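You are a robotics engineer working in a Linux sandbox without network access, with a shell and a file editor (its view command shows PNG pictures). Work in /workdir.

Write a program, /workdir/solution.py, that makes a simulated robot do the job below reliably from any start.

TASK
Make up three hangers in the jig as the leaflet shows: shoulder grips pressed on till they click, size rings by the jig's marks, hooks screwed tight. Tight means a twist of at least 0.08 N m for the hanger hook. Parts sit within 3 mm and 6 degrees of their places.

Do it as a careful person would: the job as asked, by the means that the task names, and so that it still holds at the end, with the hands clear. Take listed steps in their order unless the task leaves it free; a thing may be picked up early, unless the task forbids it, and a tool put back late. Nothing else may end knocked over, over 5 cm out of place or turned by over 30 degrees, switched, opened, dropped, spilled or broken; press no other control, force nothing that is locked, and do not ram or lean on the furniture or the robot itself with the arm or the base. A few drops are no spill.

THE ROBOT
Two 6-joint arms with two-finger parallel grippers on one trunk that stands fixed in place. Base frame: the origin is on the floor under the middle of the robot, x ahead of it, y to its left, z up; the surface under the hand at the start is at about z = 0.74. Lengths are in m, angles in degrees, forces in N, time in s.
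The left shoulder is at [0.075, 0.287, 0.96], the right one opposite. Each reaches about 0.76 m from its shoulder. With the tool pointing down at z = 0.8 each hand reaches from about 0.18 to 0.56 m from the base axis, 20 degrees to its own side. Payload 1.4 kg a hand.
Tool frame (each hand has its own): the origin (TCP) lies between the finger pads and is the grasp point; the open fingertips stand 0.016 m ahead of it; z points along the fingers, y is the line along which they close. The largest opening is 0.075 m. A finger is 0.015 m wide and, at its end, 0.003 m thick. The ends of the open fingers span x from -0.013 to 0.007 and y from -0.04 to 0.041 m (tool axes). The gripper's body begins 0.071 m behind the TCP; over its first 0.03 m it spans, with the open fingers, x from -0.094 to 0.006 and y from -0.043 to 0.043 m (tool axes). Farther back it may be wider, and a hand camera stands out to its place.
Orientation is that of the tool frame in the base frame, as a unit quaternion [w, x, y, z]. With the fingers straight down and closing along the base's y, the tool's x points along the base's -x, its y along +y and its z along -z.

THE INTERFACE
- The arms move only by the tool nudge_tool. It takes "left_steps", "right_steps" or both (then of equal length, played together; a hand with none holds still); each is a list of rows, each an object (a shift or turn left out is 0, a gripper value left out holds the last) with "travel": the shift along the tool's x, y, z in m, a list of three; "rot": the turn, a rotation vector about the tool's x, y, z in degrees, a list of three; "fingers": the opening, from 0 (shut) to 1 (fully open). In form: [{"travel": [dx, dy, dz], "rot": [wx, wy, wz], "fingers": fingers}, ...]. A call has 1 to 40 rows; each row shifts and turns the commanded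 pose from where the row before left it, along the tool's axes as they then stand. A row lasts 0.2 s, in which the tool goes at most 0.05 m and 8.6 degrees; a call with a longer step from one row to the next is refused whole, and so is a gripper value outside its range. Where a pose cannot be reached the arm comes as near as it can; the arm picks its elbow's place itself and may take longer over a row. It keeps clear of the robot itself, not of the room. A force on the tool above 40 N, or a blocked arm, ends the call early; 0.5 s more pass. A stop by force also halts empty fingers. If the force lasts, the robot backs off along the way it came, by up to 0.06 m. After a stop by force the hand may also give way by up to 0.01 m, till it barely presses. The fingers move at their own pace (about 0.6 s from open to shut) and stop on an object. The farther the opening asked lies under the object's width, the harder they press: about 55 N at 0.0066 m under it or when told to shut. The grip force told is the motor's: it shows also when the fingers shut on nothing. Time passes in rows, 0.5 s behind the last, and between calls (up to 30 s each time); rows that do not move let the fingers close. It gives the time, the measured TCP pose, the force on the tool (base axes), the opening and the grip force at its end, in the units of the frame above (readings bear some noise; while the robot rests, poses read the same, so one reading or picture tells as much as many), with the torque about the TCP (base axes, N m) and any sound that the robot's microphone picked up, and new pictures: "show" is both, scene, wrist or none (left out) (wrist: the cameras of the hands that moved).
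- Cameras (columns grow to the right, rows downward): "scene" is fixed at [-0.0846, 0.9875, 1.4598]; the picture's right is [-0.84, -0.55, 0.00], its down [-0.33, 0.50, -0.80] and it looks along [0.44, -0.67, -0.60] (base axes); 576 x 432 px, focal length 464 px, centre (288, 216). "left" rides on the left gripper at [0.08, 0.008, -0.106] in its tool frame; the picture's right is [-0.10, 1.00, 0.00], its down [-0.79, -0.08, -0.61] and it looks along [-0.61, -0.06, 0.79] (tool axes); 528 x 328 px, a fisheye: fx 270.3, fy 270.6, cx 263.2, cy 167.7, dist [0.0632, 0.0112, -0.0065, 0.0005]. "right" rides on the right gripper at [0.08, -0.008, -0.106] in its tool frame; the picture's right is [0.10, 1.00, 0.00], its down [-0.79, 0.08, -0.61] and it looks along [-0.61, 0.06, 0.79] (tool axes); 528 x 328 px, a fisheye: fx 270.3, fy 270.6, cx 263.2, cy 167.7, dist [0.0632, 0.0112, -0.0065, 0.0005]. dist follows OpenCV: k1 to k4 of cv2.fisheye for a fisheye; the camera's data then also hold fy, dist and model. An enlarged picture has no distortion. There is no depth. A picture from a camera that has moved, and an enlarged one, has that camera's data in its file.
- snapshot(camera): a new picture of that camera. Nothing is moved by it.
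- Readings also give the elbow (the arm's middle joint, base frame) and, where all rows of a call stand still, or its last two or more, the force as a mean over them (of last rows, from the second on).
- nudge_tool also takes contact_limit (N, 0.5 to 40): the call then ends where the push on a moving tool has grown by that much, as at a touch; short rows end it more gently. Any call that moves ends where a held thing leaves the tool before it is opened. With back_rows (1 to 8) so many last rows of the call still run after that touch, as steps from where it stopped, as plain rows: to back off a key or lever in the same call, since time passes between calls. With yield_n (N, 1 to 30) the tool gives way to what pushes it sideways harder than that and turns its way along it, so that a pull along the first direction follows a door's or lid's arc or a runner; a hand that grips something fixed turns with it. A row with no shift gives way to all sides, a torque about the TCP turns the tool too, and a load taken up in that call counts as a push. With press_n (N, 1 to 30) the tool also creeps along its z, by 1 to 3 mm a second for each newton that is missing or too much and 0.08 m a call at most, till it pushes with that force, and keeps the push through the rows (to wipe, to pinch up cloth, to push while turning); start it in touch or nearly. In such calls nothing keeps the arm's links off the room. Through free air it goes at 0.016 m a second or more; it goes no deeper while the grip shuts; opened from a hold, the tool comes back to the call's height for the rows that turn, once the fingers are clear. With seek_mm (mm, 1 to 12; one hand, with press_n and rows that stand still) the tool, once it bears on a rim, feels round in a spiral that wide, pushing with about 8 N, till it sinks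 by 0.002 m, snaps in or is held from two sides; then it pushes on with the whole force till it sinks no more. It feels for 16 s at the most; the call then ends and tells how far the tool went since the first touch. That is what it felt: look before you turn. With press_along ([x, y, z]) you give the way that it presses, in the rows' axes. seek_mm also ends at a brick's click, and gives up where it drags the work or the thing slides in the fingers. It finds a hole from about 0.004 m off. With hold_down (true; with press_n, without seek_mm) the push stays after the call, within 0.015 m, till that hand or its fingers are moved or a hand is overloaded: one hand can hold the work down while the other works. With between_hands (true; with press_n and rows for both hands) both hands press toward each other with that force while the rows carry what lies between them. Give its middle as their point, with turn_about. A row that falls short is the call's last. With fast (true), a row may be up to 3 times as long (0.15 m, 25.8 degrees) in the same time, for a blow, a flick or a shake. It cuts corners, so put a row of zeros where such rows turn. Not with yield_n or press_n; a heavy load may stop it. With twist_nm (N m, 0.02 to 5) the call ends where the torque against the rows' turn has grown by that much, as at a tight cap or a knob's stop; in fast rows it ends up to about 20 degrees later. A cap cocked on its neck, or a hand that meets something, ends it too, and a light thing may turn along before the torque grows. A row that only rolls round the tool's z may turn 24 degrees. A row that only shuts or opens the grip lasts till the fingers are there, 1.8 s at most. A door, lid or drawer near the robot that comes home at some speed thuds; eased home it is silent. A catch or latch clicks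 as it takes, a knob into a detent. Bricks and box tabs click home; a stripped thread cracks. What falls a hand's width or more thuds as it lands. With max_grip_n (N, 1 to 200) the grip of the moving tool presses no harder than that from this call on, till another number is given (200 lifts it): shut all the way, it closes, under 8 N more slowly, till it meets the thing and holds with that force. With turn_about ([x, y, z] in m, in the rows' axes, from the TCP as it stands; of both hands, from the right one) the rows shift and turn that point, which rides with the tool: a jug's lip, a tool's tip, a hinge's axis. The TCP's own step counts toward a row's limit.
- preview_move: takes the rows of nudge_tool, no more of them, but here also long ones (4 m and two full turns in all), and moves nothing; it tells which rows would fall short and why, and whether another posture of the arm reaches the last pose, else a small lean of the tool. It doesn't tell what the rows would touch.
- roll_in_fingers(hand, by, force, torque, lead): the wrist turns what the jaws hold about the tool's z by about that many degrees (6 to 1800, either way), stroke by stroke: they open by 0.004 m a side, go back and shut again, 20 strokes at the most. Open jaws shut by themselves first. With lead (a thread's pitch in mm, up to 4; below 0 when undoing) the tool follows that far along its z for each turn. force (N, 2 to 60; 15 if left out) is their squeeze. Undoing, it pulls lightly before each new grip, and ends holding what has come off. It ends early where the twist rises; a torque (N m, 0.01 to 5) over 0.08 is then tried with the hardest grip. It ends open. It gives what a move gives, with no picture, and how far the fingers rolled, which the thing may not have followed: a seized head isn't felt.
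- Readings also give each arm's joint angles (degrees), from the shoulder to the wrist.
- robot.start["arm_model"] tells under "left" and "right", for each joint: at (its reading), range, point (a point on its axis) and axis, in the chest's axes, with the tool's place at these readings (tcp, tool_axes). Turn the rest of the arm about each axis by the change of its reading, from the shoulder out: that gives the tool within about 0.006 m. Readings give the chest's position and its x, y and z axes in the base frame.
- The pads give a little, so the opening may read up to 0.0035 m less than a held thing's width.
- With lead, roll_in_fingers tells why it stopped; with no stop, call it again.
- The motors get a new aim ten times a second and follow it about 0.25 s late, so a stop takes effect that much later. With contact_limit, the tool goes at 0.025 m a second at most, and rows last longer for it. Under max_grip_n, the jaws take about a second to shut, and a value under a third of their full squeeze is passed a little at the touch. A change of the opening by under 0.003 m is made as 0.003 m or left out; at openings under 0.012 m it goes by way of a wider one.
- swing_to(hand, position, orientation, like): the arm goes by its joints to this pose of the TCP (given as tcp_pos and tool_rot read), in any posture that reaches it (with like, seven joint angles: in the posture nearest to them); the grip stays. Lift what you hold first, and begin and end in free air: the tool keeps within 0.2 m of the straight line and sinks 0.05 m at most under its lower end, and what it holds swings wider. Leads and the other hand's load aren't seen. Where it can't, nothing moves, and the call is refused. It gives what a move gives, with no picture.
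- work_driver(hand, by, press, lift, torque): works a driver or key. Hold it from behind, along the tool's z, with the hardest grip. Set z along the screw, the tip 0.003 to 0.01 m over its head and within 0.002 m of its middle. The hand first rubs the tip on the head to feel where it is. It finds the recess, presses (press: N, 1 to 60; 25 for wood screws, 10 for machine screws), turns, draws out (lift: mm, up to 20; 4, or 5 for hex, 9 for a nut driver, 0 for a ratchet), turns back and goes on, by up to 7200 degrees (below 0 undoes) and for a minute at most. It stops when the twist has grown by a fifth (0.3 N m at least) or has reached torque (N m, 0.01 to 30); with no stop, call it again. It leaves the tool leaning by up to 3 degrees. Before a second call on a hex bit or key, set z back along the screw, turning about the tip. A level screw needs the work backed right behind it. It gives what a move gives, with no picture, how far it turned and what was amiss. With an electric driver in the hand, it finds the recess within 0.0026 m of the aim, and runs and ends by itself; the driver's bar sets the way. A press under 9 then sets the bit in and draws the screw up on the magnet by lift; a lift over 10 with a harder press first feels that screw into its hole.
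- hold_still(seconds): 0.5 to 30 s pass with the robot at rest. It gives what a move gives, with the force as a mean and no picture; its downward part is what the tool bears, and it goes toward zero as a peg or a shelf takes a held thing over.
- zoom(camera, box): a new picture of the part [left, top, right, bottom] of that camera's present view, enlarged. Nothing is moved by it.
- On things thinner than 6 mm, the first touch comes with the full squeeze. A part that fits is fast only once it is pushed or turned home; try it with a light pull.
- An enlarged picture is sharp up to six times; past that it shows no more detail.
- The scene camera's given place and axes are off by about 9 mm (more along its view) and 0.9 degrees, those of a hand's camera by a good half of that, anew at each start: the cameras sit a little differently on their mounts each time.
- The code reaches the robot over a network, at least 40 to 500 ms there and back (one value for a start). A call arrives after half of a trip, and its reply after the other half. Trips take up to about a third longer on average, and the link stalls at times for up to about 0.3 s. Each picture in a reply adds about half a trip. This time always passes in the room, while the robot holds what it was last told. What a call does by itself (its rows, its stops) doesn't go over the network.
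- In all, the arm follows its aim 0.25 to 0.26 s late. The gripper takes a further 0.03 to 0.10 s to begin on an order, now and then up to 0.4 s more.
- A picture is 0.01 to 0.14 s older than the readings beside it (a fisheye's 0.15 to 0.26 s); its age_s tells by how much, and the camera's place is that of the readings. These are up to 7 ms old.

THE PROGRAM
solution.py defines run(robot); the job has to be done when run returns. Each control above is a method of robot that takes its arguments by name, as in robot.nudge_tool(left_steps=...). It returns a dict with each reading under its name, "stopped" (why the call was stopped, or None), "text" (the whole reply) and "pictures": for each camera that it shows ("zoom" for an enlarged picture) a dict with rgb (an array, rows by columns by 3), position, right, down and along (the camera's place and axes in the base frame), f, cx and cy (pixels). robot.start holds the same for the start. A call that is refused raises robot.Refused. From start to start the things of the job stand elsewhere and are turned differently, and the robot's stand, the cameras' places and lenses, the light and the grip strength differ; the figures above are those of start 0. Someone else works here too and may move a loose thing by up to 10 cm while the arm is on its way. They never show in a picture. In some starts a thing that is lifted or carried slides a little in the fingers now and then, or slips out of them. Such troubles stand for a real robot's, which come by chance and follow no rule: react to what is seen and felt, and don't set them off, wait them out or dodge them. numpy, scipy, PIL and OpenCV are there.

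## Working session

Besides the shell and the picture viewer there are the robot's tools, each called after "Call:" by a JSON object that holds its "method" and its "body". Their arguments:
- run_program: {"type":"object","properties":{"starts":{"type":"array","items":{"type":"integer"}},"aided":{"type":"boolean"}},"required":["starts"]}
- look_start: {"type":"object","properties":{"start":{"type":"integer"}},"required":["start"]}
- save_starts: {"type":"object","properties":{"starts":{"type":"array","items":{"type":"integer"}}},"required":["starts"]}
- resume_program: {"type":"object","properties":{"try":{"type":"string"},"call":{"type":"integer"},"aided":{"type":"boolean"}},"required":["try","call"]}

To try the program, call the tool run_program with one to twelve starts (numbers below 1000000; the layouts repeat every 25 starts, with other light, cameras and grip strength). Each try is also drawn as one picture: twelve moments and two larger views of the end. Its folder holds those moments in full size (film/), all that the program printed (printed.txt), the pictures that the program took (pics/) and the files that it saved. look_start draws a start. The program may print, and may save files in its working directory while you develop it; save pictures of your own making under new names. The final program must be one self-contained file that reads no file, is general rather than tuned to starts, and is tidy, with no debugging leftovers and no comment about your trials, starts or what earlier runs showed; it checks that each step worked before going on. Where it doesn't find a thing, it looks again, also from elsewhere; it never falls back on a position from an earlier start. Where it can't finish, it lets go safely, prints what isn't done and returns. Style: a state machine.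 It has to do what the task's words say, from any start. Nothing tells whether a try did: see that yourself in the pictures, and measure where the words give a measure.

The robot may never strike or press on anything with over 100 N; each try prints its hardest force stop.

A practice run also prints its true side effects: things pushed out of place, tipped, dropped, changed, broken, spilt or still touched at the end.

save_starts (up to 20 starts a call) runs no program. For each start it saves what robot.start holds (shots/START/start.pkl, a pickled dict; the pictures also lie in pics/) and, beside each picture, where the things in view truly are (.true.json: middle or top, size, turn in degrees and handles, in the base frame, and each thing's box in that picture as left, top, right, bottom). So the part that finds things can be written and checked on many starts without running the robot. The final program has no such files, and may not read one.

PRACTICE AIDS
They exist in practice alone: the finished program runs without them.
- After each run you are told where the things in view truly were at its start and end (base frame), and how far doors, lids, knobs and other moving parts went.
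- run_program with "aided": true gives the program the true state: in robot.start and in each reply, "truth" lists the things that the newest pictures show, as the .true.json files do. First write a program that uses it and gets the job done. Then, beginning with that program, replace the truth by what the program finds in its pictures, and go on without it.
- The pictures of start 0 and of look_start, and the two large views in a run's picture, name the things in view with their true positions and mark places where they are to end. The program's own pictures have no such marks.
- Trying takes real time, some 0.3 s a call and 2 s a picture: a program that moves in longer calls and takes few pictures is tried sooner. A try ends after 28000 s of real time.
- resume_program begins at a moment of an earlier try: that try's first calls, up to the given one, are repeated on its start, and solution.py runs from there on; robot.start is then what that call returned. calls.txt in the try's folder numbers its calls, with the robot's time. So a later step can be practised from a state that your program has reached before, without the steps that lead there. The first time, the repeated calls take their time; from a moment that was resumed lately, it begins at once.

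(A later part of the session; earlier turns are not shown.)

```bash
cd /workdir && cat src/e_arm.py src/h_planning.py
```

```text
# ---------------------------------------------------------------- driving an arm

FRICTION, LOAD_FRICTION = np.array([0.22, 0.38, 0.75, 0.55, 0.63, 0.6]), np.array([0, 0.085, 0, 0.2, 0, 0])
NUDGE_SCATTER = np.array([0.06, 0.08, 0.1, 0.06, 0.05, 0.05])
STIFFNESS = np.array([80, 80, 80, 10, 10, 10]) * DEG
FULL_GAP = 0.075
SHOULDER = np.eye(6)[1]
PARKED = np.array([-35, -25, 95, 60, 90, 0.0])


class Trouble(Exception):
    """A step did not go as planned; `lost` is a thing whose place is no longer known."""

    def __init__(self, text, lost=None):
        super().__init__(text)
        self.lost = lost


def best_nudge(slope, miss):
    """The joint changes that best undo a miss, given that each joint that moves lands a little off."""
    choices = []
    for used in itertools.product((0.0, 1.0), repeat=6):
        part = slope * used
        change = np.linalg.solve(part.T @ part + 0.05 * np.eye(6), part.T @ miss)
        choices.append((((miss - part @ change) ** 2).sum() + ((part * NUDGE_SCATTER) ** 2).sum(), change))
    return min(choices[1:], key=lambda choice: choice[0])[1]


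class Arm:
    """One arm: its readings, its calibration, and moves planned in joint space."""

    def __init__(self, robot, hand):
        self.robot, self.hand = robot, hand
        self.model, self.camera = Calibration(hand), camera_mount(hand)
        self.q, self.trend = np.delete(robot.start[hand + '_joint angles'], 2), np.zeros(6)
        self.aim, self.synced, self.stickiness = self.q, False, np.zeros((2, 6))
        self.lens, self.tone = View(robot.start['pictures'][hand]), np.zeros(3)
        self.load, self.hold, self.held_gap, self.heard = None, None, 0.0, ''
        self.read(robot.start)

    def read(self, reply):
        """Takes in a reply; the joint and pose readings together are finer than either."""
        q = np.delete(reply[self.hand + '_joint angles'], 2)
        miss = reply[self.hand + '_tcp_pos'] - forward(q, self.hand)[:3, 3]
        slope = jacobian(q, self.hand)[:3]
        q = q + slope.T @ np.linalg.solve(slope @ slope.T + np.eye(3) * (2.5 * MM) ** 2, miss)
        change = q - self.q
        self.trend = np.clip(self.trend + change / 0.15, -1, 1)
        self.model.fade(abs(change).max())
        self.q, self.gap = q, reply[self.hand + '_finger_gap']
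        self.heard += str(reply.get('heard') or '')
        if reply.get('stopped'):
            self.aim, self.synced = self.q, False
        if self.load is not None:
            self.load.pose = self.tool @ self.hold
            if self.gap < self.held_gap / 2:
                lost, self.load = self.load, None
                raise Trouble(f'the {lost.kind} slipped out of the fingers', lost)

    @property
    def tool(self):
        return self.model.tool(self.q, self.trend)

    @property
    def parked(self):
        return abs(self.q - PARKED).max() < 5

    def joints(self, pose):
        return self.model.joints(pose, self.trend)

    def friction(self, q):
        """How far each joint trails its command in this posture."""
        return FRICTION + LOAD_FRICTION * abs(gravity_torques(q, self.hand))

    def rest(self):
        self.read(self.robot.hold_still(seconds=0.5))

    def sync(self, lift=0.0):
        """Makes the commanded pose known again by naming it outright, with the shoulder lifted by some degrees."""
        pose = forward(self.q - SHOULDER * lift, self.hand)
        x, y, z, w = Rotation.from_matrix(pose[:3, :3]).as_quat()
        self.read(self.robot.swing_to(hand=self.hand, position=pose[:3, 3].tolist(), orientation=[w, x, y, z],
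                                      like=np.insert(self.q, 2, 0).tolist()))
        self.aim, self.synced = joints_for(pose, self.hand), True

    def _call(self, rows, **options):
        reply = self.robot.nudge_tool(**{self.hand + '_steps': rows}, **options)
        NOTE('call', self, reply)
        self.read(reply)
        if reply['stopped']:
            raise Trouble(f'the {self.hand} arm was stopped: {reply["stopped"]}')

    def drive(self, aims, pace=1.0, dwell=0):
        """Commands these joint angles in turn. Pace 1 is full speed; `dwell` adds rows at rest."""
        if not np.isfinite(aims).all():
            raise Trouble(f'the {self.hand} arm cannot reach that far')
        rows, pose = [], forward(self.aim, self.hand)
        for aim in aims:
            speeds = np.array([jacobian(q, self.hand) @ (aim - self.aim) for q in np.linspace(self.aim, aim, 7)])
            size = max((np.linalg.norm(speeds.reshape(-1, 2, 3), axis=2) / [0.04, 7 * DEG]).max(),
                       abs(aim - self.aim).max() / 6)
            for q in np.linspace(self.aim, aim, int(size / pace) + 2)[1:]:
                last, pose = pose, forward(q, self.hand)
                step = step_between(last, pose)
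                rows.append({'travel': step[:3].tolist(), 'rot': (step[3:] / DEG).tolist()})
            self.aim = np.array(aim, float)
        rows += [{}] * dwell
        for first in range(0, len(rows), 40):
            self._call(rows[first:first + 40])

    def move(self, path, pace=1.0, slack=5.0):
        """Takes the joints along a path, each aimed ahead by what friction will hold it back."""
        aims = [q + self.friction(q) * np.clip((q - last) / 0.15, -1, 1) for last, q in zip([self.q, *path], path)]
        self.drive(aims, pace)
        if abs(self.q - path[-1]).max() > slack:
            self.aim, self.synced = self.q, False
            raise Trouble(f'the {self.hand} arm did not arrive')

    def glide(self, goal, pace=0.4):
        """Takes the tool to a pose in a straight line."""
        start = self.tool
        step = step_between(start, goal)
        count = int(max(np.linalg.norm(step[:3]) / (8 * MM), np.linalg.norm(step[3:]) / (4 * DEG))) + 1
        self.move([self.joints(start @ from_step(step * (k + 1) / count)) for k in range(count)], pace)

    def relax(self):
        """Commands the present posture, so that no joint creeps on."""
        self.drive([self.q])

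    def nudge(self, change):
        """Pushes joints just past their friction and lets go again; learns how hard to push."""
        start, way, joints = self.q, np.sign(change), np.arange(6)
        side, friction = (way > 0).astype(int), self.friction(start)
        self.drive([start + change + way * (friction + self.stickiness[side, joints])] * 3 + [start + change])
        NOTE('nudge', self, start, change)
        short = np.clip(way * (start + change - self.q), -0.4, 0.4)
        stuck = abs(self.q - start) < 0.4 * abs(change)
        self.stickiness[side, joints] += 0.3 * short + 0.06 * stuck
        self.stickiness = np.clip(self.stickiness, -friction, 1.0)

    def _miss(self, q, goal, point):
        """The shift of a point that rides with the tool, and the turn, from a posture to a goal; in the room's axes."""
        tool = self.model.tool(q, self.trend)
        return np.r_[carry(goal, point) - carry(tool, point), tool[:3, :3] @ step_between(tool, goal)[3:]]

    def _slope(self, q, point):
        return jacobian(q, self.hand, carry(forward(q, self.hand), point))

    def settle(self, goal, tolerance, point=np.zeros(3), tries=8):
        """Nudges single joints till the tool has the goal pose, within a tolerance (mm, degrees) at the point."""
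        scale = MM_DEG * tolerance
        for _ in range(tries):
            miss = self._miss(self.q, goal, point) / scale
            if abs(miss).max() <= 1:
                break
            self.nudge(best_nudge(self._slope(self.q, point) / scale[:, None], miss))

    def landing(self, point, height):
        """The readings at which the shoulder alone brings a point that rides with the tool to this height."""
        q = self.q
        for _ in range(3):
            q = q + SHOULDER * (height - carry(self.model.tool(q, self.trend), point)[2]) / self._slope(q, point)[2, 1]
        return q

    def landing_miss(self, goal, point):
        return self._miss(self.landing(point, carry(goal, point)[2]), goal, point) / MM_DEG

    def line_up(self, goal, tolerance, point, tries=14):
        """Hovers a centimetre over the goal pose, so that the shoulder alone would lower the tool onto it."""
        floor = carry(goal, point)[2]
        for attempt in range(tries):
            miss, q = self.landing_miss(goal, point) / tolerance, self.landing(point, floor)
            slope, change = self._slope(q, point), np.zeros(6)
            if abs(miss).max() > 1:
                level = slope - np.outer(slope[:, 1], slope[2] / slope[2, 1])
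                change = best_nudge(level / (MM_DEG * tolerance)[:, None], miss) * (1 - SHOULDER)
            height = carry(self.tool, point)[2] + slope[2] @ change - floor
            if not 5 * MM < height < 16 * MM:
                change = change + SHOULDER * (10.5 * MM - height) / slope[2, 1]
            if not change.any():
                break
            self.nudge(change)
        NOTE('lined', attempt, self.landing_miss(goal, point))

    def lower(self, point, height):
        """Brings a point that rides with the tool to this height by the shoulder alone."""
        q = self.landing(point, height)
        self.drive([q + SHOULDER * self.friction(q) * np.sign(q - self.q)], 0.06, dwell=2)
        self.relax()

    def deflection(self, q, force, point):
        """How far beyond a posture the command must lie for a blocked point of the tool to push with a force."""
        spring = self._slope(q, point)[:3].T @ force / DEG / STIFFNESS
        return spring + np.clip(spring, -self.friction(q), self.friction(q))

    def lean_on(self, force, seconds):
        """Has the robot itself press with a force."""
        self._call([{}] * round(seconds / 0.2), press_n=float(np.linalg.norm(force)), hold_down=True,
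                   press_along=(unit(force) @ self.tool[:3, :3]).tolist())
        self.aim, self.synced = self.q, False

    def fingers(self, gap, force=200):
        self._call([{'fingers': float(np.clip(gap / FULL_GAP, 0, 1))}], max_grip_n=force)

    def _picture(self, point, radius):
        if point is None:
            return self.robot.snapshot(camera=self.hand)['pictures'][self.hand]
        local = carry(inverse(self.tool @ self.camera), point)
        half = np.clip(self.lens.focal[0] * np.arctan2(radius, np.linalg.norm(local)), 40, 163)
        middle = np.clip(self.lens.pixels(local), half, np.array(self.lens.rgb.shape[1::-1]) - half)
        box = np.r_[middle - half, middle + half].round().astype(int).tolist()
        return self.robot.zoom(camera=self.hand, box=box)['pictures']['zoom']

    def look(self, point=None, radius=0.0):
        """A picture from the hand's camera at rest: whole, or enlarged about a ball in the room."""
        for _ in range(3):
            view = View(self._picture(point, radius), self.tone)
            crept = step_between(view.pose, forward(self.q, self.hand) @ camera_mount(self.hand))[3:]
            if np.linalg.norm(crept) < 0.22 * DEG:
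                break
            NOTE('crept', np.linalg.norm(crept) / DEG)
            self.rest()
        view.pose = self.tool @ self.camera
        return view

    def find_camera(self, view):
        """Finds the camera's true place on the hand from where it sees the fingers."""
        view.pose, outline = camera_mount(self.hand), finger_outline(self.gap)
        fits = []
        for depth in (-10 * MM, 0, 10 * MM):
            guess = shift(*view.pose[:3, 2] * depth)
            for middle, offset in best_shifts(view, outline, guess, (), 45, 2):
                start = shift(*(view.rays(middle + offset) - view.rays(middle)) * (0.13 + depth)) @ guess
                fits.append(Fit(outline, [view], np.eye(4), [8 * MM] * 3 + [0.5 * DEG] * 3, (), (6, 4, 2), start))
        best = max(fits, key=lambda fit: fit.support)
        if best.support > 0.7:
            self.camera = inverse(best.pose) @ view.pose
        return best.support > 0.7

    def screen(self):
        """The hand as something that hides part of its own picture."""
        return hand_shape(round(self.gap / MM), False), self.tool

    def body(self):
        """The arm and its hand as placed shapes; none while it is parked out of the way."""
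        if self.parked:
            return []
        links = self.model.links(self.q)
        return [(hand_shape(round(self.gap / MM)), links[-1])] + [(shape, links[k]) for k, shape in LIMBS.items()]


# ---------------------------------------------------------------- grasps

FINGER_TIP = np.array([(6.7, 0, 16), (-2.4, 0, 16), (-11.8, 0, 7.5), (-19.1, 0, -2.2), (7.3, 0, -12)]) * MM
PAD = np.array([-2, 0, 4]) * MM
HOVER, FINGER_ROOM = 34 * MM, 16 * MM
# A tool pose in the thing's frame, the width between the pads, and how unwelcome the grasp is
# for carrying the thing and for setting it in its place.
Grasp = collections.namedtuple('Grasp', 'pose width carrying setting')


def pinch(azimuth, tilt, tip_height):
    """A tool pose whose fingertips end at this height, with their pads about the z axis."""
    pose = aimed(0, tilt)
    pad = carry(pose, [1.5 * MM, 0, 11 * MM])
    return rz(azimuth) @ shift(-pad[0], 0, tip_height - carry(pose, FINGER_TIP)[:, 2].min()) @ pose


def stud_pinch(azimuth, tilt):
    """A grasp of a lying bar's stud, with the fingers just clear of the wood. In the bar's frame."""
    pose = pinch(azimuth, tilt, 1.2 * MM)
    tip = carry(pose, FINGER_TIP)
    low = np.vstack([np.linspace(a, b, 20) for a, b in itertools.combinations(tip, 2)])
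    nearest = low[low[:, 2] < 13 * MM, 0].max()
    return inverse(BAR_LYING) @ shift(BAR_LYING[0, 3] - BAR_HEIGHT - 3.5 * MM - nearest) @ pose


def wood_pinch(y, z, slope, tilt):
    """A grasp across a lying bar at (y, z) in mm, leaning along the wood's slope. In the bar's frame."""
    middle = carry(BAR_LYING, np.array([0, y, z]) * MM)
    return inverse(BAR_LYING) @ shift(*middle[:2]) @ pinch(90 + slope, tilt, 2 * MM)


def loop_span(azimuth, tilt, slope):
    """A grasp across a hook's whole loop, with the pads on a diameter that has this slope."""
    return shift(z=LOOP_HEIGHT) @ ry(-slope) @ aimed(azimuth, tilt) @ shift(*-PAD)


def loop_pinch(azimuth, tilt):
    """A grasp of a hook's wire from both faces of the loop, pointing at the loop's middle."""
    return shift(z=LOOP_HEIGHT) @ aimed(azimuth, tilt) @ shift(z=-LOOP_RADIUS) @ shift(*-PAD)


GRASPS = {
    'bar': [Grasp(stud_pinch(azimuth, tilt), 5 * MM, (tilt / 60) ** 2, ((tilt + 32) / 18) ** 2)
            for azimuth in (0, 180) for tilt in (-32, -26, -20, -10, 0, 15, 30)] +
           [Grasp(pinch(azimuth, tilt, BAR_HEIGHT + 4 * MM), 5 * MM, (tilt / 70) ** 2, 0.0)
            for azimuth in range(0, 360, 30) for tilt in (0, 15, 30, 45)] +
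           [Grasp(wood_pinch(side * y, z, side * slope + turn, tilt), width * MM, (tilt / 60) ** 2 + y / 200, np.inf)
            for y, z, slope, width in ((45, 48.5, -23, 26), (105, 23, -23, 23.5), (155, 9.5, 0, 19))
            for side in (-1, 1) for turn in (0, 180) for tilt in (0, 18, 36)],
    'grip': [Grasp(pinch(azimuth, tilt, tip * MM), width * MM, (tilt / 60) ** 2, (tilt / 60) ** 2)
             for azimuth, tip, width in ((0, 9.5, 32), (90, 5, 20.5), (180, 9.5, 32), (270, 5, 20.5))
             for tilt in range(-20, 50, 6)],
    'ring': [Grasp(pinch(azimuth, tilt, 3 * MM), 19.5 * MM, (tilt / 60) ** 2, (tilt / 60) ** 2)
             for azimuth in range(0, 360, 20) for tilt in range(-18, 46, 9)],
    'hook': [Grasp(loop_span(azimuth, tilt, slope), 47.5 * MM, (tilt / 90) ** 2, (tilt / 70) ** 2)
             for azimuth in (-90, 90) for tilt in range(-10, 61, 10) for slope in (0, 20, 40)] +
            [Grasp(loop_pinch(azimuth, tilt), 3.5 * MM, (tilt / 90) ** 2, (tilt / 70) ** 2 + 0.3)
             for azimuth in (0, 180) for tilt in range(-10, 61, 10)],
}


def backed(tools, distance):
    """Tool poses drawn back as steeply upward as the pads allow."""
    closing, out = tools[..., :3, 1], np.array(tools)
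    out[..., :3, 3] += unit([0, 0, 1] - closing[..., 2:] * closing) * distance
    return out


# ---------------------------------------------------------------- where parts go

# A pose for a part, the thing that it is set on there (None for the table), and how unwelcome it is to wait there.
Spot = collections.namedtuple('Spot', 'pose anchor cost')
# How a part is set on, in mm over its spot: each stage lines it up at one height, within a tolerance (mm, degrees),
# and lowers it to another. Then the height at which it is let go, and how far the fingers open for that.
Fitting = collections.namedtuple('Fitting', 'stages release room')
FITTINGS = {'bar': Fitting([(21, (1, 1, 1, 0.5, 1, 0.5), 13), (4, (4, 1, 1, 0.5, 2, 1), -2)], 0, 16),
            'grip': Fitting([(8.6, (0.5, 0.5, 1, 1.5, 1.5, 1), 3)], 4.5, 6),
            'ring': Fitting([(25, (0.25, 0.25, 1, 2, 2, 20), 13)], 13, 16),
            'hook': Fitting([(11, (0.25, 0.25, 1, 1, 1, 10), 2)], 4, 16)}
# How a part may wait on the table between two grasps, and how unwelcome that is.
STANCES = {'bar': [(BAR_LYING, 0.0), (np.eye(4), 0.3)], 'grip': [(np.eye(4), 0.0)], 'ring': [(np.eye(4), 0.0)]}
REGRASP_COST, MOST_SPOTS = 1.0, 1500


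def table_spots(cell, thing, stances, margin=16 * MM):
    """A sample of the spots on the table at which the thing is clear of all else."""
    low, size, step = np.array([-0.245, -0.62]), np.array([0.5, 1.26]), 4 * MM
    free = np.pad(np.ones((size / step).astype(int) - 2, np.uint8), 1)
    for shape, pose in cell.obstacles([thing]):
        for solid in shape.solids:
            cells = (carry(inverse(cell.jig.pose) @ pose, solid.corners)[:, :2] - low) / step
            cv2.fillConvexPoly(free, cv2.convexHull(cells[:, ::-1].round().astype(np.int32)), 0)
    room = cv2.distanceTransform(free, cv2.DIST_L2, 3) * step
    places, choices = np.mgrid[-0.21:0.2:0.03, -0.57:0.58:0.03].reshape(2, -1).T, []
    for (stance, cost), turn in itertools.product(stances, range(0, 360, 15)):
        pose = rz(turn) @ stance
        cells = ((places[:, None] + carry(pose, thing.shape.points[::7])[:, :2] - low) / step).round().astype(int)
        cells = cells.clip(0, np.array(free.shape) - 1)
        choices += [(place, pose, cost + 0.3 * margin / least)
                    for place, least in zip(places, room[cells[..., 0], cells[..., 1]].min(1)) if least > margin]
    choices = [choices[k] for k in cell.random.permutation(len(choices))[:MOST_SPOTS]]
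    return [Spot(cell.jig.pose @ shift(*place) @ pose, None, cost) for place, pose, cost in choices]


def waiting_spots(cell, thing):
    """Where a part can wait between two grasps: a hook on a bare stud or peg, anything else on the table."""
    if thing.kind != 'hook':
        return table_spots(cell, thing, STANCES[thing.kind])
    pins = [(bar, shift(z=STUD_HEIGHT)) for bar in cell.of_kind('bar')]
    pins += [(holder, shift(peg, 0, PEG_HEIGHT)) for holder in cell.of_kind('holder') for peg in PEGS]
    return [Spot(anchor.pose @ raised(pin, -THREAD_DEPTH) @ rz(turn), anchor, 0.3 * (anchor.kind == 'holder'))
            for anchor, pin in pins if hook_at(cell, anchor.pose @ pin) in (None, thing) for turn in range(0, 360, 15)]


def spots_as_held(cell, thing):
    """Spots on the table for a load just as it hangs in the fingers."""
    lowest = carry(thing.pose, thing.shape.corners)[:, 2].min()
    return table_spots(cell, thing, [(shift(*-thing.middle[:2], -lowest) @ thing.pose, 0.0)])


def release_pose(kind, spot):
    return raised(spot.pose, FITTINGS[kind].release * MM) if spot.anchor else spot.pose


# ---------------------------------------------------------------- choosing arm and grasp

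Transfer = collections.namedtuple('Transfer', 'thing arm grasp spot final')
HAND_CORNERS = Solid(hand_shape(40).corners).corners


def tool_costs(arm, tools):
    """The strain of working at each of an array of tool poses; infinite where the table is in the way."""
    heights = tools[..., 2, :3] @ HAND_CORNERS.T + tools[..., 2, 3:]
    heights -= np.where(HAND_CORNERS[:, 2] < -0.03, 6 * MM, -3 * MM)
    costs = np.maximum(*(strain(arm.model.rough_joints(backed(tools, height))) for height in (0, HOVER)))
    return np.where(heights.min(-1) > TABLE, costs, np.inf)


def hand_is_free(cell, arm, tool, gap, thing, margin=2.5 * MM):
    postures = [arm.model.joints(backed(tool, height)) for height in (2.5 * MM, HOVER)]
    return np.isfinite(postures).all() and all(cell.clearance(arm, q, gap, [thing], True) > margin for q in postures)


def cheapest_route(costs, carrying, setting, waiting, goal_count):
    """The best chain of up to three (pose, grasp, pose) links from the first pose to one of the next `goal_count`."""
    at_pose, steps, best = np.r_[0.0, np.full(len(costs) - 1, np.inf)], [], (np.inf, [])
    for _ in range(3):
        taking = at_pose[:, None] + costs
        leaving = taking.min(0) + carrying + costs
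        ending = leaving[1:1 + goal_count] + setting
        steps.append((taking.argmin(0), leaving.argmin(1)))
        if ending.min() < best[0]:
            goal, grasp = np.unravel_index(ending.argmin(), ending.shape)
            links = [(steps[-1][0][grasp], grasp, goal + 1)]
            for origins, grasps in steps[-2::-1]:
                grasp = grasps[links[0][0]]
                links.insert(0, (origins[grasp], grasp, links[0][0]))
            best = (ending.min(), links)
        at_pose = leaving.min(1) + waiting
    return best


def plan_route(cell, thing, goals, stops, failed):
    """The cost and the first transfer of the easiest way to bring a thing to one of the goals, by way of stops."""
    spots = [Spot(thing.pose, None, 0.0)] + goals + stops
    poses = np.array([release_pose(thing.kind, spot) for spot in spots])
    waiting = np.array([np.inf] * (1 + len(goals)) + [stop.cost + REGRASP_COST for stop in stops])
    choices = list(itertools.product(cell.arms, GRASPS[thing.kind]))
    carrying, setting = np.array([(grasp.carrying, grasp.setting) for _, grasp in choices]).T
    costs = np.stack([tool_costs(arm, poses @ grasp.pose) for arm, grasp in choices], 1)
    for old in failed:
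        costs[0] += [old.thing is thing and old.arm is arm
                     and np.linalg.norm(step_between(old.grasp.pose, grasp.pose)[3:]) < 15 * DEG for arm, grasp in choices]
    checked = set()
    for _ in range(400):
        cost, links = cheapest_route(costs, carrying, setting, waiting, len(goals))
        for at, choice in {(at, choice) for start, choice, end in links for at in (start, end)} - checked:
            checked.add((at, choice))
            arm, grasp = choices[choice]
            room = FITTINGS[thing.kind].room * MM if spots[at].anchor else FINGER_ROOM
            if not hand_is_free(cell, arm, poses[at] @ grasp.pose, grasp.width + room, thing):
                costs[at, choice] = np.inf
        if links and all(np.isfinite(costs[[start, end], choice]).all() for start, choice, end in links):
            return cost, Transfer(thing, *choices[links[0][1]], spots[links[0][2]], len(links) == 1)
        if not links:
            break
    return np.inf, None


def next_transfer(cell, things, goals, failed):
    """Which of these things to move next toward the goals, and how; grasps like those that failed cost more."""
    for regrasp, most in ((False, 1.6), (True, np.inf)):
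        routes = [plan_route(cell, thing, goals, waiting_spots(cell, thing) if regrasp else [], failed)
                  for thing in things]
        cost, transfer = min(routes, key=lambda route: route[0])
        if cost < most:
            return transfer
    raise Trouble(f'no arm can bring a {things[0].kind} to its place')


def spot_for_load(cell, arm, spots):
    """The spot, of these, that suits the load best as it sits in the fingers; None if the arm can reach none."""
    thing = arm.load
    tools = np.array([release_pose(thing.kind, spot) for spot in spots]).reshape(-1, 4, 4) @ inverse(arm.hold)
    for k in cheapest(tool_costs(arm, tools) + [spot.cost for spot in spots], 100):
        if hand_is_free(cell, arm, raised(tools[k], 2 * MM), arm.gap, thing, 0.0):
            return spots[k]
    return None
```

```bash
cd /workdir && cat src/g_cell.py; cat dev/h.py
```

```text
# ---------------------------------------------------------------- the work place, and ways through it

LEAFLET = box_shape(205, 380, -250, 250, 0, 275)
TRUNK = Shape([block(-200, 150, -480, 480, 780, 915), block(-20, 130, -380, 380, 915, 1010)])
WAY_MARGIN = 22 * MM


def lifted(arm, q, height):
    """A posture above this one, drawn in toward the shoulder if the arm is too short for it."""
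    tool = arm.model.tool(q)
    inward = unit(np.r_[(arm_base(arm.hand) - tool[:3, 3])[:2], 0])
    for back in (0, 0.03, 0.06):
        above = arm.model.rough_joints(shift(*inward * back) @ raised(tool, height))
        if np.isfinite(strain(above)):
            return above
    return q - SHOULDER * height / 0.009


class Cell:
    """Both arms, all that is known of the things around them, and free ways among these."""

    def __init__(self, robot):
        self.robot, self.arms = robot, [Arm(robot, hand) for hand in SIDE]
        self.jig, self.things, self.random = None, [], np.random.default_rng(0)

    def of_kind(self, kind):
        return [thing for thing in self.things if thing.kind == kind]

    def other(self, arm):
        return self.arms[self.arms[0] is arm]

    def by_nearness(self, point):
        return sorted(self.arms, key=lambda arm: np.linalg.norm(point - arm_base(arm.hand)))

    def placed(self, ignore=()):
        return [(thing.shape, thing.pose) for thing in [self.jig, *self.things] if thing and thing not in ignore]

    def obstacles(self, ignore=()):
        return self.placed(ignore) + ([(LEAFLET, self.jig.pose)] if self.jig else [])

    def screens(self, ignore=()):
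        """What may hide a thing from a camera."""
        return [arm.screen() for arm in self.arms] + self.placed(ignore)

    def clearance(self, arm, q, gap, ignore=(), alone=False, most=0.03):
        """How far the arm stays from everything in a posture; `alone` leaves out load, table and other arm."""
        links = arm.model.links(q)
        moving = [(hand_shape(round(gap / MM)), links[-1])]
        obstacles = self.obstacles((*ignore, arm.load)) + [(TRUNK, arm.model.base_error())]
        least = most
        if not alone:
            moving += [(arm.load.shape, links[-1] @ arm.hold)] if arm.load else []
            obstacles += self.other(arm).body()
            least = min(carry(pose, shape.points)[:, 2].min() - TABLE for shape, pose in moving)
        least = min([least] + [separation(*part, *obstacle, most) for part in moving for obstacle in obstacles])
        joints = [link[:3, 3] for link in links[2:5]]
        forearm = np.vstack([np.linspace(a, b, 6) for a, b in zip(joints, joints[1:])])
        for shape, pose in obstacles + moving[1:]:
            least = min(least, shape.distance(carry(inverse(pose), forearm), most + 0.04) - 0.04)
        upper_arm = np.linspace(links[1][:3, 3], links[2][:3, 3], 8)
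        for shape, pose in moving:
            least = min(least, shape.distance(carry(inverse(pose), upper_arm), most + 0.035) - 0.035)
        return least

    def _leg_is_free(self, arm, a, b, room_a, room_b):
        """Whether the straight way between two postures keeps its distance, or gains it from a tight end."""
        count = int(abs(b - a).max() / 2.5) + 2
        for k in sorted(range(1, count), key=lambda k: -(k & -k)):
            need = min(WAY_MARGIN, room_a + (k - 1) * 2 * MM, room_b + (count - k - 1) * 2 * MM) - 1.5 * MM
            if self.clearance(arm, a + (b - a) * k / count, arm.gap) < need:
                return False
        return True

    def _way(self, arm, goal, samples):
        """The shortest free way through postures that lie above and about the straight one, or None."""
        random = self.random
        nodes = [arm.q, goal] + [lifted(arm, q, height) for q in (arm.q, goal) for height in (0.025, 0.05, 0.1, 0.16)]
        for _ in range(samples):
            blend = arm.q + (goal - arm.q) * np.clip(random.uniform(-0.2, 1.2) + random.normal(0, 0.2, 6), 0, 1)
            nodes.append(lifted(arm, blend, random.uniform(0, 0.22)) + random.normal(0, samples / 20, 6))
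        nodes = np.clip(nodes, JOINT_LOW + 2, JOINT_HIGH - 2)
        nodes[:2] = arm.q, goal
        rooms = np.array([self.clearance(arm, q, arm.gap) for q in nodes])
        usable = rooms > np.where(np.arange(len(nodes)) < 10, min(rooms[:2]) - MM, WAY_MARGIN)
        lengths = np.linalg.norm((nodes[:, None] - nodes) * [1, 1.5, 1, 0.5, 0.5, 0.4], axis=2) + 3
        lengths, free = np.where(np.outer(usable, usable), lengths, np.inf), set()
        for _ in range(3 * samples + 30):
            before, route = dijkstra(lengths, indices=1, return_predecessors=True)[1], [0]
            if before[0] < 0:
                break
            while route[-1] != 1:
                route.append(before[route[-1]])
            for leg in zip(route, route[1:]):
                if leg not in free and not self._leg_is_free(arm, *nodes[[*leg]], *rooms[[*leg]]):
                    lengths[leg] = lengths[leg[::-1]] = np.inf
                    break
                free.add(leg)
            else:
                return list(nodes[route[1:]])
        return None

    def travel(self, arm, goal):
        """Takes the arm to these joint readings by a free way."""
        if not np.isfinite(goal).all():
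            raise Trouble(f'the {arm.hand} arm cannot reach that far')
        if not arm.synced:
            arm.sync()
        path = self._way(arm, goal, 0) or self._way(arm, goal, 60) or self._way(arm, goal, 250)
        if not path:
            raise Trouble(f'no free way for the {arm.hand} arm')
        arm.move(path, 0.6 if arm.load else 1.0)
        arm.sync()

    def park(self, arm):
        if not arm.parked:
            self.travel(arm, PARKED)

    def move_to_vantage(self, arm, point, distance, steep=25, turn=0):
        """Takes the camera to where it sees a point about `steep` degrees off the vertical; tells whether it can."""
        self.park(self.other(arm))
        radial, poses, costs = heading(point - arm_base(arm.hand)), [], []
        for azimuth, slant, far in itertools.product(range(-60, 61, 15), range(-10, 71, 10), (0.85, 1, 1.2, 1.5, 2)):
            camera = aimed(radial + azimuth, slant - 23) @ arm.camera
            camera[:3, 3] = point - aimed(radial + azimuth, slant)[:3, 2] * distance * far
            poses.append(camera @ inverse(arm.camera))
            costs.append(((azimuth - turn) / 45) ** 2 + ((slant - steep) / 25) ** 2 + 8 * np.log(far) ** 2)
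        joints = arm.model.rough_joints(np.array(poses))
        for k in cheapest(np.array(costs) + strain(joints), 40):
            if self.clearance(arm, joints[k], arm.gap) > 0.025:
                self.travel(arm, joints[k])
                return True
        return False

    def move_to_side_view(self, arm, points, across):
        """Takes the camera to where it sees these points at an angle to a level direction; tells whether it can."""
        middle, poses, costs = points.mean(0), [], []
        for azimuth, dip, far, aside, under in itertools.product(range(0, 360, 12), (12, 22, 32, 45),
                                                                 (0.2, 0.26, 0.33, 0.42), (-25, 0, 25), (0, 25)):
            camera = aimed(azimuth + aside, 90 - dip - 23 - under) @ arm.camera
            camera[:3, 3] = middle - aimed(azimuth, 90 - dip)[:3, 2] * far
            poses.append(camera @ inverse(arm.camera))
            slant = angle_between(aimed(azimuth, 90 - dip)[:3, 2], across)
            costs.append(far / (np.sin(slant * DEG) ** 2 + 0.01) / 0.1 + dip / 30 + abs(aside) / 80 + under / 80)
        joints, other = arm.model.rough_joints(np.array(poses)), self.other(arm)
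        screens = self.placed([other.load]) + other.body()
        for k in cheapest(np.array(costs) + strain(joints), 400):
            eye = (poses[k] @ arm.camera)[:3, 3]
            if (not any(shape.hides(carry(inverse(pose), eye), carry(inverse(pose), points), 0).any()
                        for shape, pose in screens) and self.clearance(arm, joints[k], arm.gap, most=0.06) > 0.05):
                self.travel(arm, joints[k])
                return True
        return False


# ---------------------------------------------------------------- looking at known things

JIG_CORNERS = np.array([0.3, -0.5]), np.array([0.8, 0.6])
WORK_CORNERS = np.array([-0.27, -0.68]), np.array([0.21, 0.68])
# The play of what a part is set on, and of a part in the fingers (along the tool's axes).
PLAY = {'jig': np.zeros((6, 6)), 'holder': spread([1.5, 1.5, 0.4, 0.3, 0.3, 1]),
        'bar': spread([0.5, 0.7, 0.3, 0.1, 1.2, 0.3], shift(z=30 * MM))}
HOLD_PLAY = {'bar': [1.5, 0.5, 1.5, 1, 3, 1], 'grip': [1.5, 0.5, 1.5, 1, 3, 1],
             'ring': [1.5, 0.5, 1.5, 1, 3, 1], 'hook': [1.5, 0.7, 1.5, 2, 3, 2]}


def find(cell, arm, thing, doubt, point=None, radius=None, view=None, starts=(), rounds=5):
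    """Fits a thing, near where it is taken to be, to a close look at it."""
    view = view or arm.look(thing.middle if point is None else point, radius or KINDS[thing.kind].radius)
    doubt = doubt + (0 if thing is arm.load else arm.model.doubt(arm.q, arm.trend, thing.pose))
    fit = search_fit(thing, [view], thing.pose, doubt, cell.screens([thing]), starts, rounds)
    NOTE('fit', arm, thing, [view], fit)
    return fit


def register(cell, arm, starts=()):
    """Corrects the arm's calibration by a look at the jig; tells whether the jig was seen."""
    fit = find(cell, arm, cell.jig, PLAY['jig'], starts=starts, rounds=12)
    if fit.good:
        arm.model.learn(arm.q, arm.trend, cell.jig.pose, fit, PLAY['jig'])
    return fit.good


def sight(cell, arm, thing, slide, turn, point=None):
    """Finds a resting thing anew, and corrects the arm's calibration by it; tells whether it was seen."""
    doubt = thing.doubt(slide, turn)
    fit = find(cell, arm, thing, doubt, point)
    if fit.good:
        seen = inverse(arm.tool) @ fit.pose
        arm.model.learn(arm.q, arm.trend, thing.pose, fit, doubt)
        thing.slide_to(arm.tool @ seen)
    return fit.good


def sight_load(cell, arm):
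    """Finds how the load sits in the fingers; tells whether it could."""
    thing = arm.load
    view = arm.look(thing.middle if thing.kind == 'hook' else arm.tool[:3, 3], KINDS[thing.kind].radius)
    for looseness in (1, 4):
        thing.pose = arm.tool @ arm.hold
        doubt = spread(np.multiply(HOLD_PLAY[thing.kind], looseness), inverse(arm.hold))
        fit = find(cell, arm, thing, doubt, view=view)
        if fit.good and fit.surprise < 30:
            thing.pose, arm.hold = fit.pose, inverse(arm.tool) @ fit.pose
            return True
    return False


def sight_at_spot(cell, eyes, thing, spot, offset=None, doubt=(2, 2, 2, 2, 2, 2)):
    """Finds a thing together with what it goes on, from each of these arms' cameras. Gives the spot's pose as seen.

    The thing is the first arm's load, or else expected at an offset from the spot.
    Each further picture is shifted so that it shows the spot where the first one does.
    """
    anchor, views, seen = spot.anchor, [], None
    height, radius = {'bar': (0.04, 0.2), 'hook': (0.03, 0.07)}.get(thing.kind, (0.012, 0.05))
    point = carry(spot.pose, [0, 0, height])
    thing.pose = thing.pose if offset is None else spot.pose @ offset
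    for eye in eyes:
        view = eye.look(point, radius)
        fit = find(cell, eye, anchor, PLAY[anchor.kind], view=view)
        if fit.good:
            moved = fit.pose @ inverse(anchor.pose)
            seen = moved if seen is None else seen
            view.pose = shift(*(carry(seen, spot.pose[:3, 3]) - carry(moved, spot.pose[:3, 3]))) @ view.pose
            views.append(view)
    if not views:
        raise Trouble(f'the {anchor.kind} is not to be seen')
    thing.pose = thing.pose if offset is None else seen @ thing.pose
    screens = cell.screens([thing, anchor]) + [(anchor.shape, seen @ anchor.pose)]
    fit = search_fit(thing, views, thing.pose, spread(doubt), screens)
    NOTE('fit', eyes[0], thing, views, fit)
    if not fit.good:
        raise Trouble(f'the {thing.kind} is not to be seen at its spot', None if offset is None else thing)
    thing.pose = fit.pose
    if offset is None:
        eyes[0].hold = inverse(eyes[0].tool) @ fit.pose
    return seen @ spot.pose


# ---------------------------------------------------------------- looking for things

def look_for_jig(cell, arm):
    """Looks for the jig in the camera's whole view and ties the arm's calibration to it; tells whether it could."""
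    view, screens = arm.look(), cell.screens([cell.jig])
    arm.tone = view.tone = table_tone(view, screens)
    for guess in resting_guesses(view, screens, 'jig', *JIG_CORNERS, 2):
        close = arm.look(guess.middle, 0.23)
        fit = search_fit(guess, [close], guess.pose, spread([25, 20, 20, 4, 4, 5]), screens, rounds=30)
        NOTE('fit', arm, guess, [close], fit)
        if fit.good:
            cell.jig = cell.jig or Thing('jig', shift(*fit.pose[:2, 3], TABLE) @ rz(heading(fit.pose[:3, 0])))
            return register(cell, arm, [fit.pose])
    return False


def stands_alone(cell, thing):
    """Whether no known thing is where this one would be."""
    return all(shape.distance(carry(inverse(pose), [thing.middle]), 5 * MM) >= 5 * MM for shape, pose in cell.obstacles())


def adopt(cell, arm, guess, turns, slide, turn):
    """Adds a guess to the known things if a close look bears it out, at whichever of these turns fits best."""
    view = arm.look(guess.middle, 1.2 * guess.shape.radius + 0.02)
    pairs = []
    for by in sorted(turns, key=abs):
        thing = Thing(guess.kind, guess.pose @ rz(by), guess.colour)
        pairs.append((find(cell, arm, thing, thing.doubt(slide, turn), view=view, rounds=1 if turns[1:] else 4), thing))
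        if pairs[-1][0].support > 0.85 or max(fit.share for fit, _ in pairs) < 0.1:
            break
    fit, thing = max(pairs, key=lambda pair: pair[0].score)
    thing.slide_to(fit.pose)
    if fit.good and fit.support > 0.68 and fit.share > 0.25 and stands_alone(cell, thing):
        cell.things.append(thing)


def lacks(cell, kind, colour=None):
    """Whether fewer such things are known than the job has."""
    known = [thing for thing in cell.of_kind(kind) if colour in (None, thing.colour)]
    return len(known) < (1 if kind == 'ring' and colour else {'holder': 1, 'grip': 6}.get(kind, 3))


def look_for_parts(cell, arm):
    """Adds what the camera's whole view shows of the things that are still missing from the table."""
    view, corners = arm.look(), [corner + cell.jig.pose[:2, 3] for corner in WORK_CORNERS]
    for kind in ('holder', 'bar', 'ring', 'grip'):
        screens = cell.screens() + [(LEAFLET, cell.jig.pose)]
        for guess in resting_guesses(view, screens, kind, *corners, 8) if lacks(cell, kind) else []:
            if lacks(cell, kind, guess.colour) and stands_alone(cell, guess):
                adopt(cell, arm, guess, range(-90, 90, 15) if kind == 'grip' else [0], 5, 15 if kind == 'grip' else 8)


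def look_for_hooks(cell, arm, holder):
    """Adds the hooks that the camera shows on the holder's pegs, the nearest first."""
    feet = [holder.pose @ shift(peg, 0, HOLDER_HEIGHT) for peg in PEGS]
    for foot in sorted(feet, key=lambda foot: np.linalg.norm(foot[:3, 3] - arm.tool[:3, 3])):
        if lacks(cell, 'hook') and not hook_at(cell, foot):
            adopt(cell, arm, Thing('hook', foot), range(0, 360, 45), 2, 15)


def hook_at(cell, pose):
    """The hook that stands on the pin at this pose, or None."""
    return next((hook for hook in cell.of_kind('hook') if np.linalg.norm(hook.pose[:3, 3] - pose[:3, 3]) < 0.018), None)
# dev harness (never part of the final program)
import os,json,io,glob,traceback,re,resource
DBG={'n':0,'log':None,'t0':time.process_time(),'truth':None}
STOP=None; RESUME=None; VERBOSE=False
def log(*a):
    if DBG['log'] is None: DBG['log']=open('log.txt','a')
    print(*a,file=DBG['log'],flush=True)
def fmt(v,d=1): return ' '.join(f'{x:.{d}f}' for x in v)
def off(a,b): return fmt(step_between(a,b)/MM_DEG)
def tilt_of(T): return f'{angle_between(T[:3,2],[0,0,-1]):.0f}'
class Stop(BaseException): pass
def NOTE(tag,*a):
    if tag=='call':
        arm,r=a
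        if r.get('heard'): log('  HEARD',r['heard'],'call',arm.robot.n)
        odd=[l for l in r['text'].split('\n') if not l.startswith(('clock','left_','right_','chest')) and 'joints allow' not in l]
        key=re.sub(r'[-\d.]+','#',' '.join(odd)); DBG[key]=DBG.get(key,0)+1
        if (DBG[key]<=1 and odd and odd!=['']) or (DBG[key]<12 and re.search('short|clear|slip|left the|not ',key)): log('  TEXT',arm.robot.n,' '.join(odd)[:300],'| q',fmt(arm.q,0))
        if r['stopped']: log('  STOPPED',r['stopped'],'call',arm.robot.n,'|',r['text'][:200])
    elif tag=='fit':
        arm,thing,views,fit=a; ns=[]
        for view in views:
            DBG['n']+=1; n=DBG['n']; ns.append(n)
            im=view.rgb[:,:,::-1].copy()
            P=carry(fit.pose,thing.shape.outline(carry(inverse(fit.pose),view.pose[:3,3]))[0]); P=P[unhidden(view,P,())]
            uv=np.round(view.project(P)).astype(int); im[uv[:,1],uv[:,0]]=(0,255,0) if fit.good else (0,0,255)
            cv2.putText(im,f'{n} {thing.kind} {fit.support:.2f} {fit.share:.2f}',(4,16),0,.55,(0,255,255),2); cv2.imwrite(f'o{n:03d}.jpg',im,[1,92])
        d=step_between(thing.pose,fit.pose); d=np.r_[thing.pose[:3,:3]@d[:3],thing.pose[:3,:3]@d[3:]]/MM_DEG
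        log(f'  o{",".join(map(str,ns))} c{arm.robot.n} {arm.hand[0]} {thing.kind}{"*" if thing is arm.load else ""} {fit.support:.2f}/{fit.count}/{fit.share:.2f}/{fit.surprise:.0f}{"" if fit.good else " BAD"} | {fmt(d)}')
    elif tag=='state':
        job,state=a; robot=job.cell.robot; extra=''
        if state is State.PICK:
            t=job.transfer; extra=f'{t.thing.kind} at {fmt(t.thing.pose[:2,3],3)} {t.arm.hand} w{t.grasp.width/MM:.0f} {"final" if t.final else "relay"} tilt {tilt_of(t.thing.pose@t.grasp.pose)}>{tilt_of(t.spot.pose@t.grasp.pose)}'
        log(f'{state.name} call {robot.n} cpu {time.process_time()-DBG["t0"]:.0f} [{job.place}] {extra}')
        if state in(State.CHOOSE,State.FASTEN,State.DELIVER): save(job,state,f'ck{robot.n}.pkl')
        if STOP and eval(STOP): raise Stop
    elif tag=='crept': pass
    elif tag=='nudge':
        if VERBOSE: log('   want',fmt(a[2],2),'| got',fmt(a[0].q-a[1],2),'| stick',fmt(a[0].stickiness.ravel(),1))
    elif tag=='gripped': log('  gap',round(a[0].gap/MM,1),'off',fmt(a[2]/MM_DEG),'q',fmt(a[0].q,0))
    elif tag=='miss': log('  miss',fmt(a[0].landing_miss(a[1],a[2]),2),'q',fmt(a[0].q,0))
    elif tag=='lined': log('  lined',a[0],fmt(a[1],2))
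    elif tag=='depth': log('  depth',off(a[1],a[0].pose))
    elif tag=='press': log('  press',a[1],f'{abs(a[2]).max():.1f}',fmt(a[3]/MM),a[0].heard)
    elif tag=='turned': log(f'  turned {a[1]:.0f} gap {a[0].gap/MM:.1f} lag',fmt(a[0].aim-a[0].q))
    elif tag=='marks': log('  marks',{c:(len(p),round(np.median(p)/MM) if p else None) for c,p in a[0].items()})
    else: log(' ',tag,*a)
def shared(robot): return {'robot':robot,**{k:v.shape for k,v in KINDS.items()},**{k:v for k,v in globals().items() if isinstance(v,type) and k[0].isupper() and k not in('Rotation','ConvexHull')}}
def save(job,state,name):
    ids={id(v):k for k,v in shared(job.cell.robot).items()}
    class P(pickle.Pickler):
        def persistent_id(s,o):
            if id(o) in ids: return ids[id(o)]
            if isinstance(o,View): return 'lens:'+[a.hand for a in job.cell.arms if a.lens is o][0]
        def reducer_override(s,o):
            if isinstance(o,(Transfer,Grasp,Spot)): return type(o),tuple(o)
            return NotImplemented
    with open(name,'wb') as f: P(f).dump((job,state.name,job.cell.robot.n))
    if not os.path.exists('lens.pkl'): pickle.dump({a.hand:vars(a.lens) for a in job.cell.arms},open('lens.pkl','wb'))
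def load(robot,path):
    sh=shared(robot); lenses=pickle.load(open(os.path.dirname(path)+'/lens.pkl','rb'))
    class U(pickle.Unpickler):
        def persistent_load(s,k):
            if k.startswith('lens:'): v=View.__new__(View); vars(v).update(lenses[k[5:]]); return v
            return sh[k]
    return U(open(path,'rb')).load()
class Counting:
    def __init__(s,robot,n=0): s.r,s.n,s.start,s.Refused=robot,n,robot.start,robot.Refused
    def __getattr__(s,name):
        def call(**k): out=getattr(s.r,name)(**k); s.n+=1; return out
        return call
_print=print
def print(*a,**k):
    key='P'+str(a[0]); DBG[key]=DBG.get(key,0)+1
    if 'file' in k: _print(*a,**k)
    elif DBG[key]==1: _print(' '.join(map(str,a))[:900 if 'Traceback' in key else 70])
    if 'file' not in k: log('!!',*a)
def run(robot):
    robot=Counting(robot)
    if robot.start['clock']>1:
        job,name,robot.n=load(robot,RESUME); state=State[name]
    else: job,state=Job(robot),State.WAKE
    try: job.work(state)
    except Stop: pass
    except Exception: print(traceback.format_exc()[-900:])
    pickle.dump([(t.kind,t.colour,t.pose) for t in [job.cell.jig]+job.cell.things if t],open('things.pkl','wb'))
    print('calls',robot.n,'cpu',round(time.process_time()-DBG['t0']),'done',sum(p.done for p in job.places),'MB',resource.getrusage(0).ru_maxrss//1024)
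```

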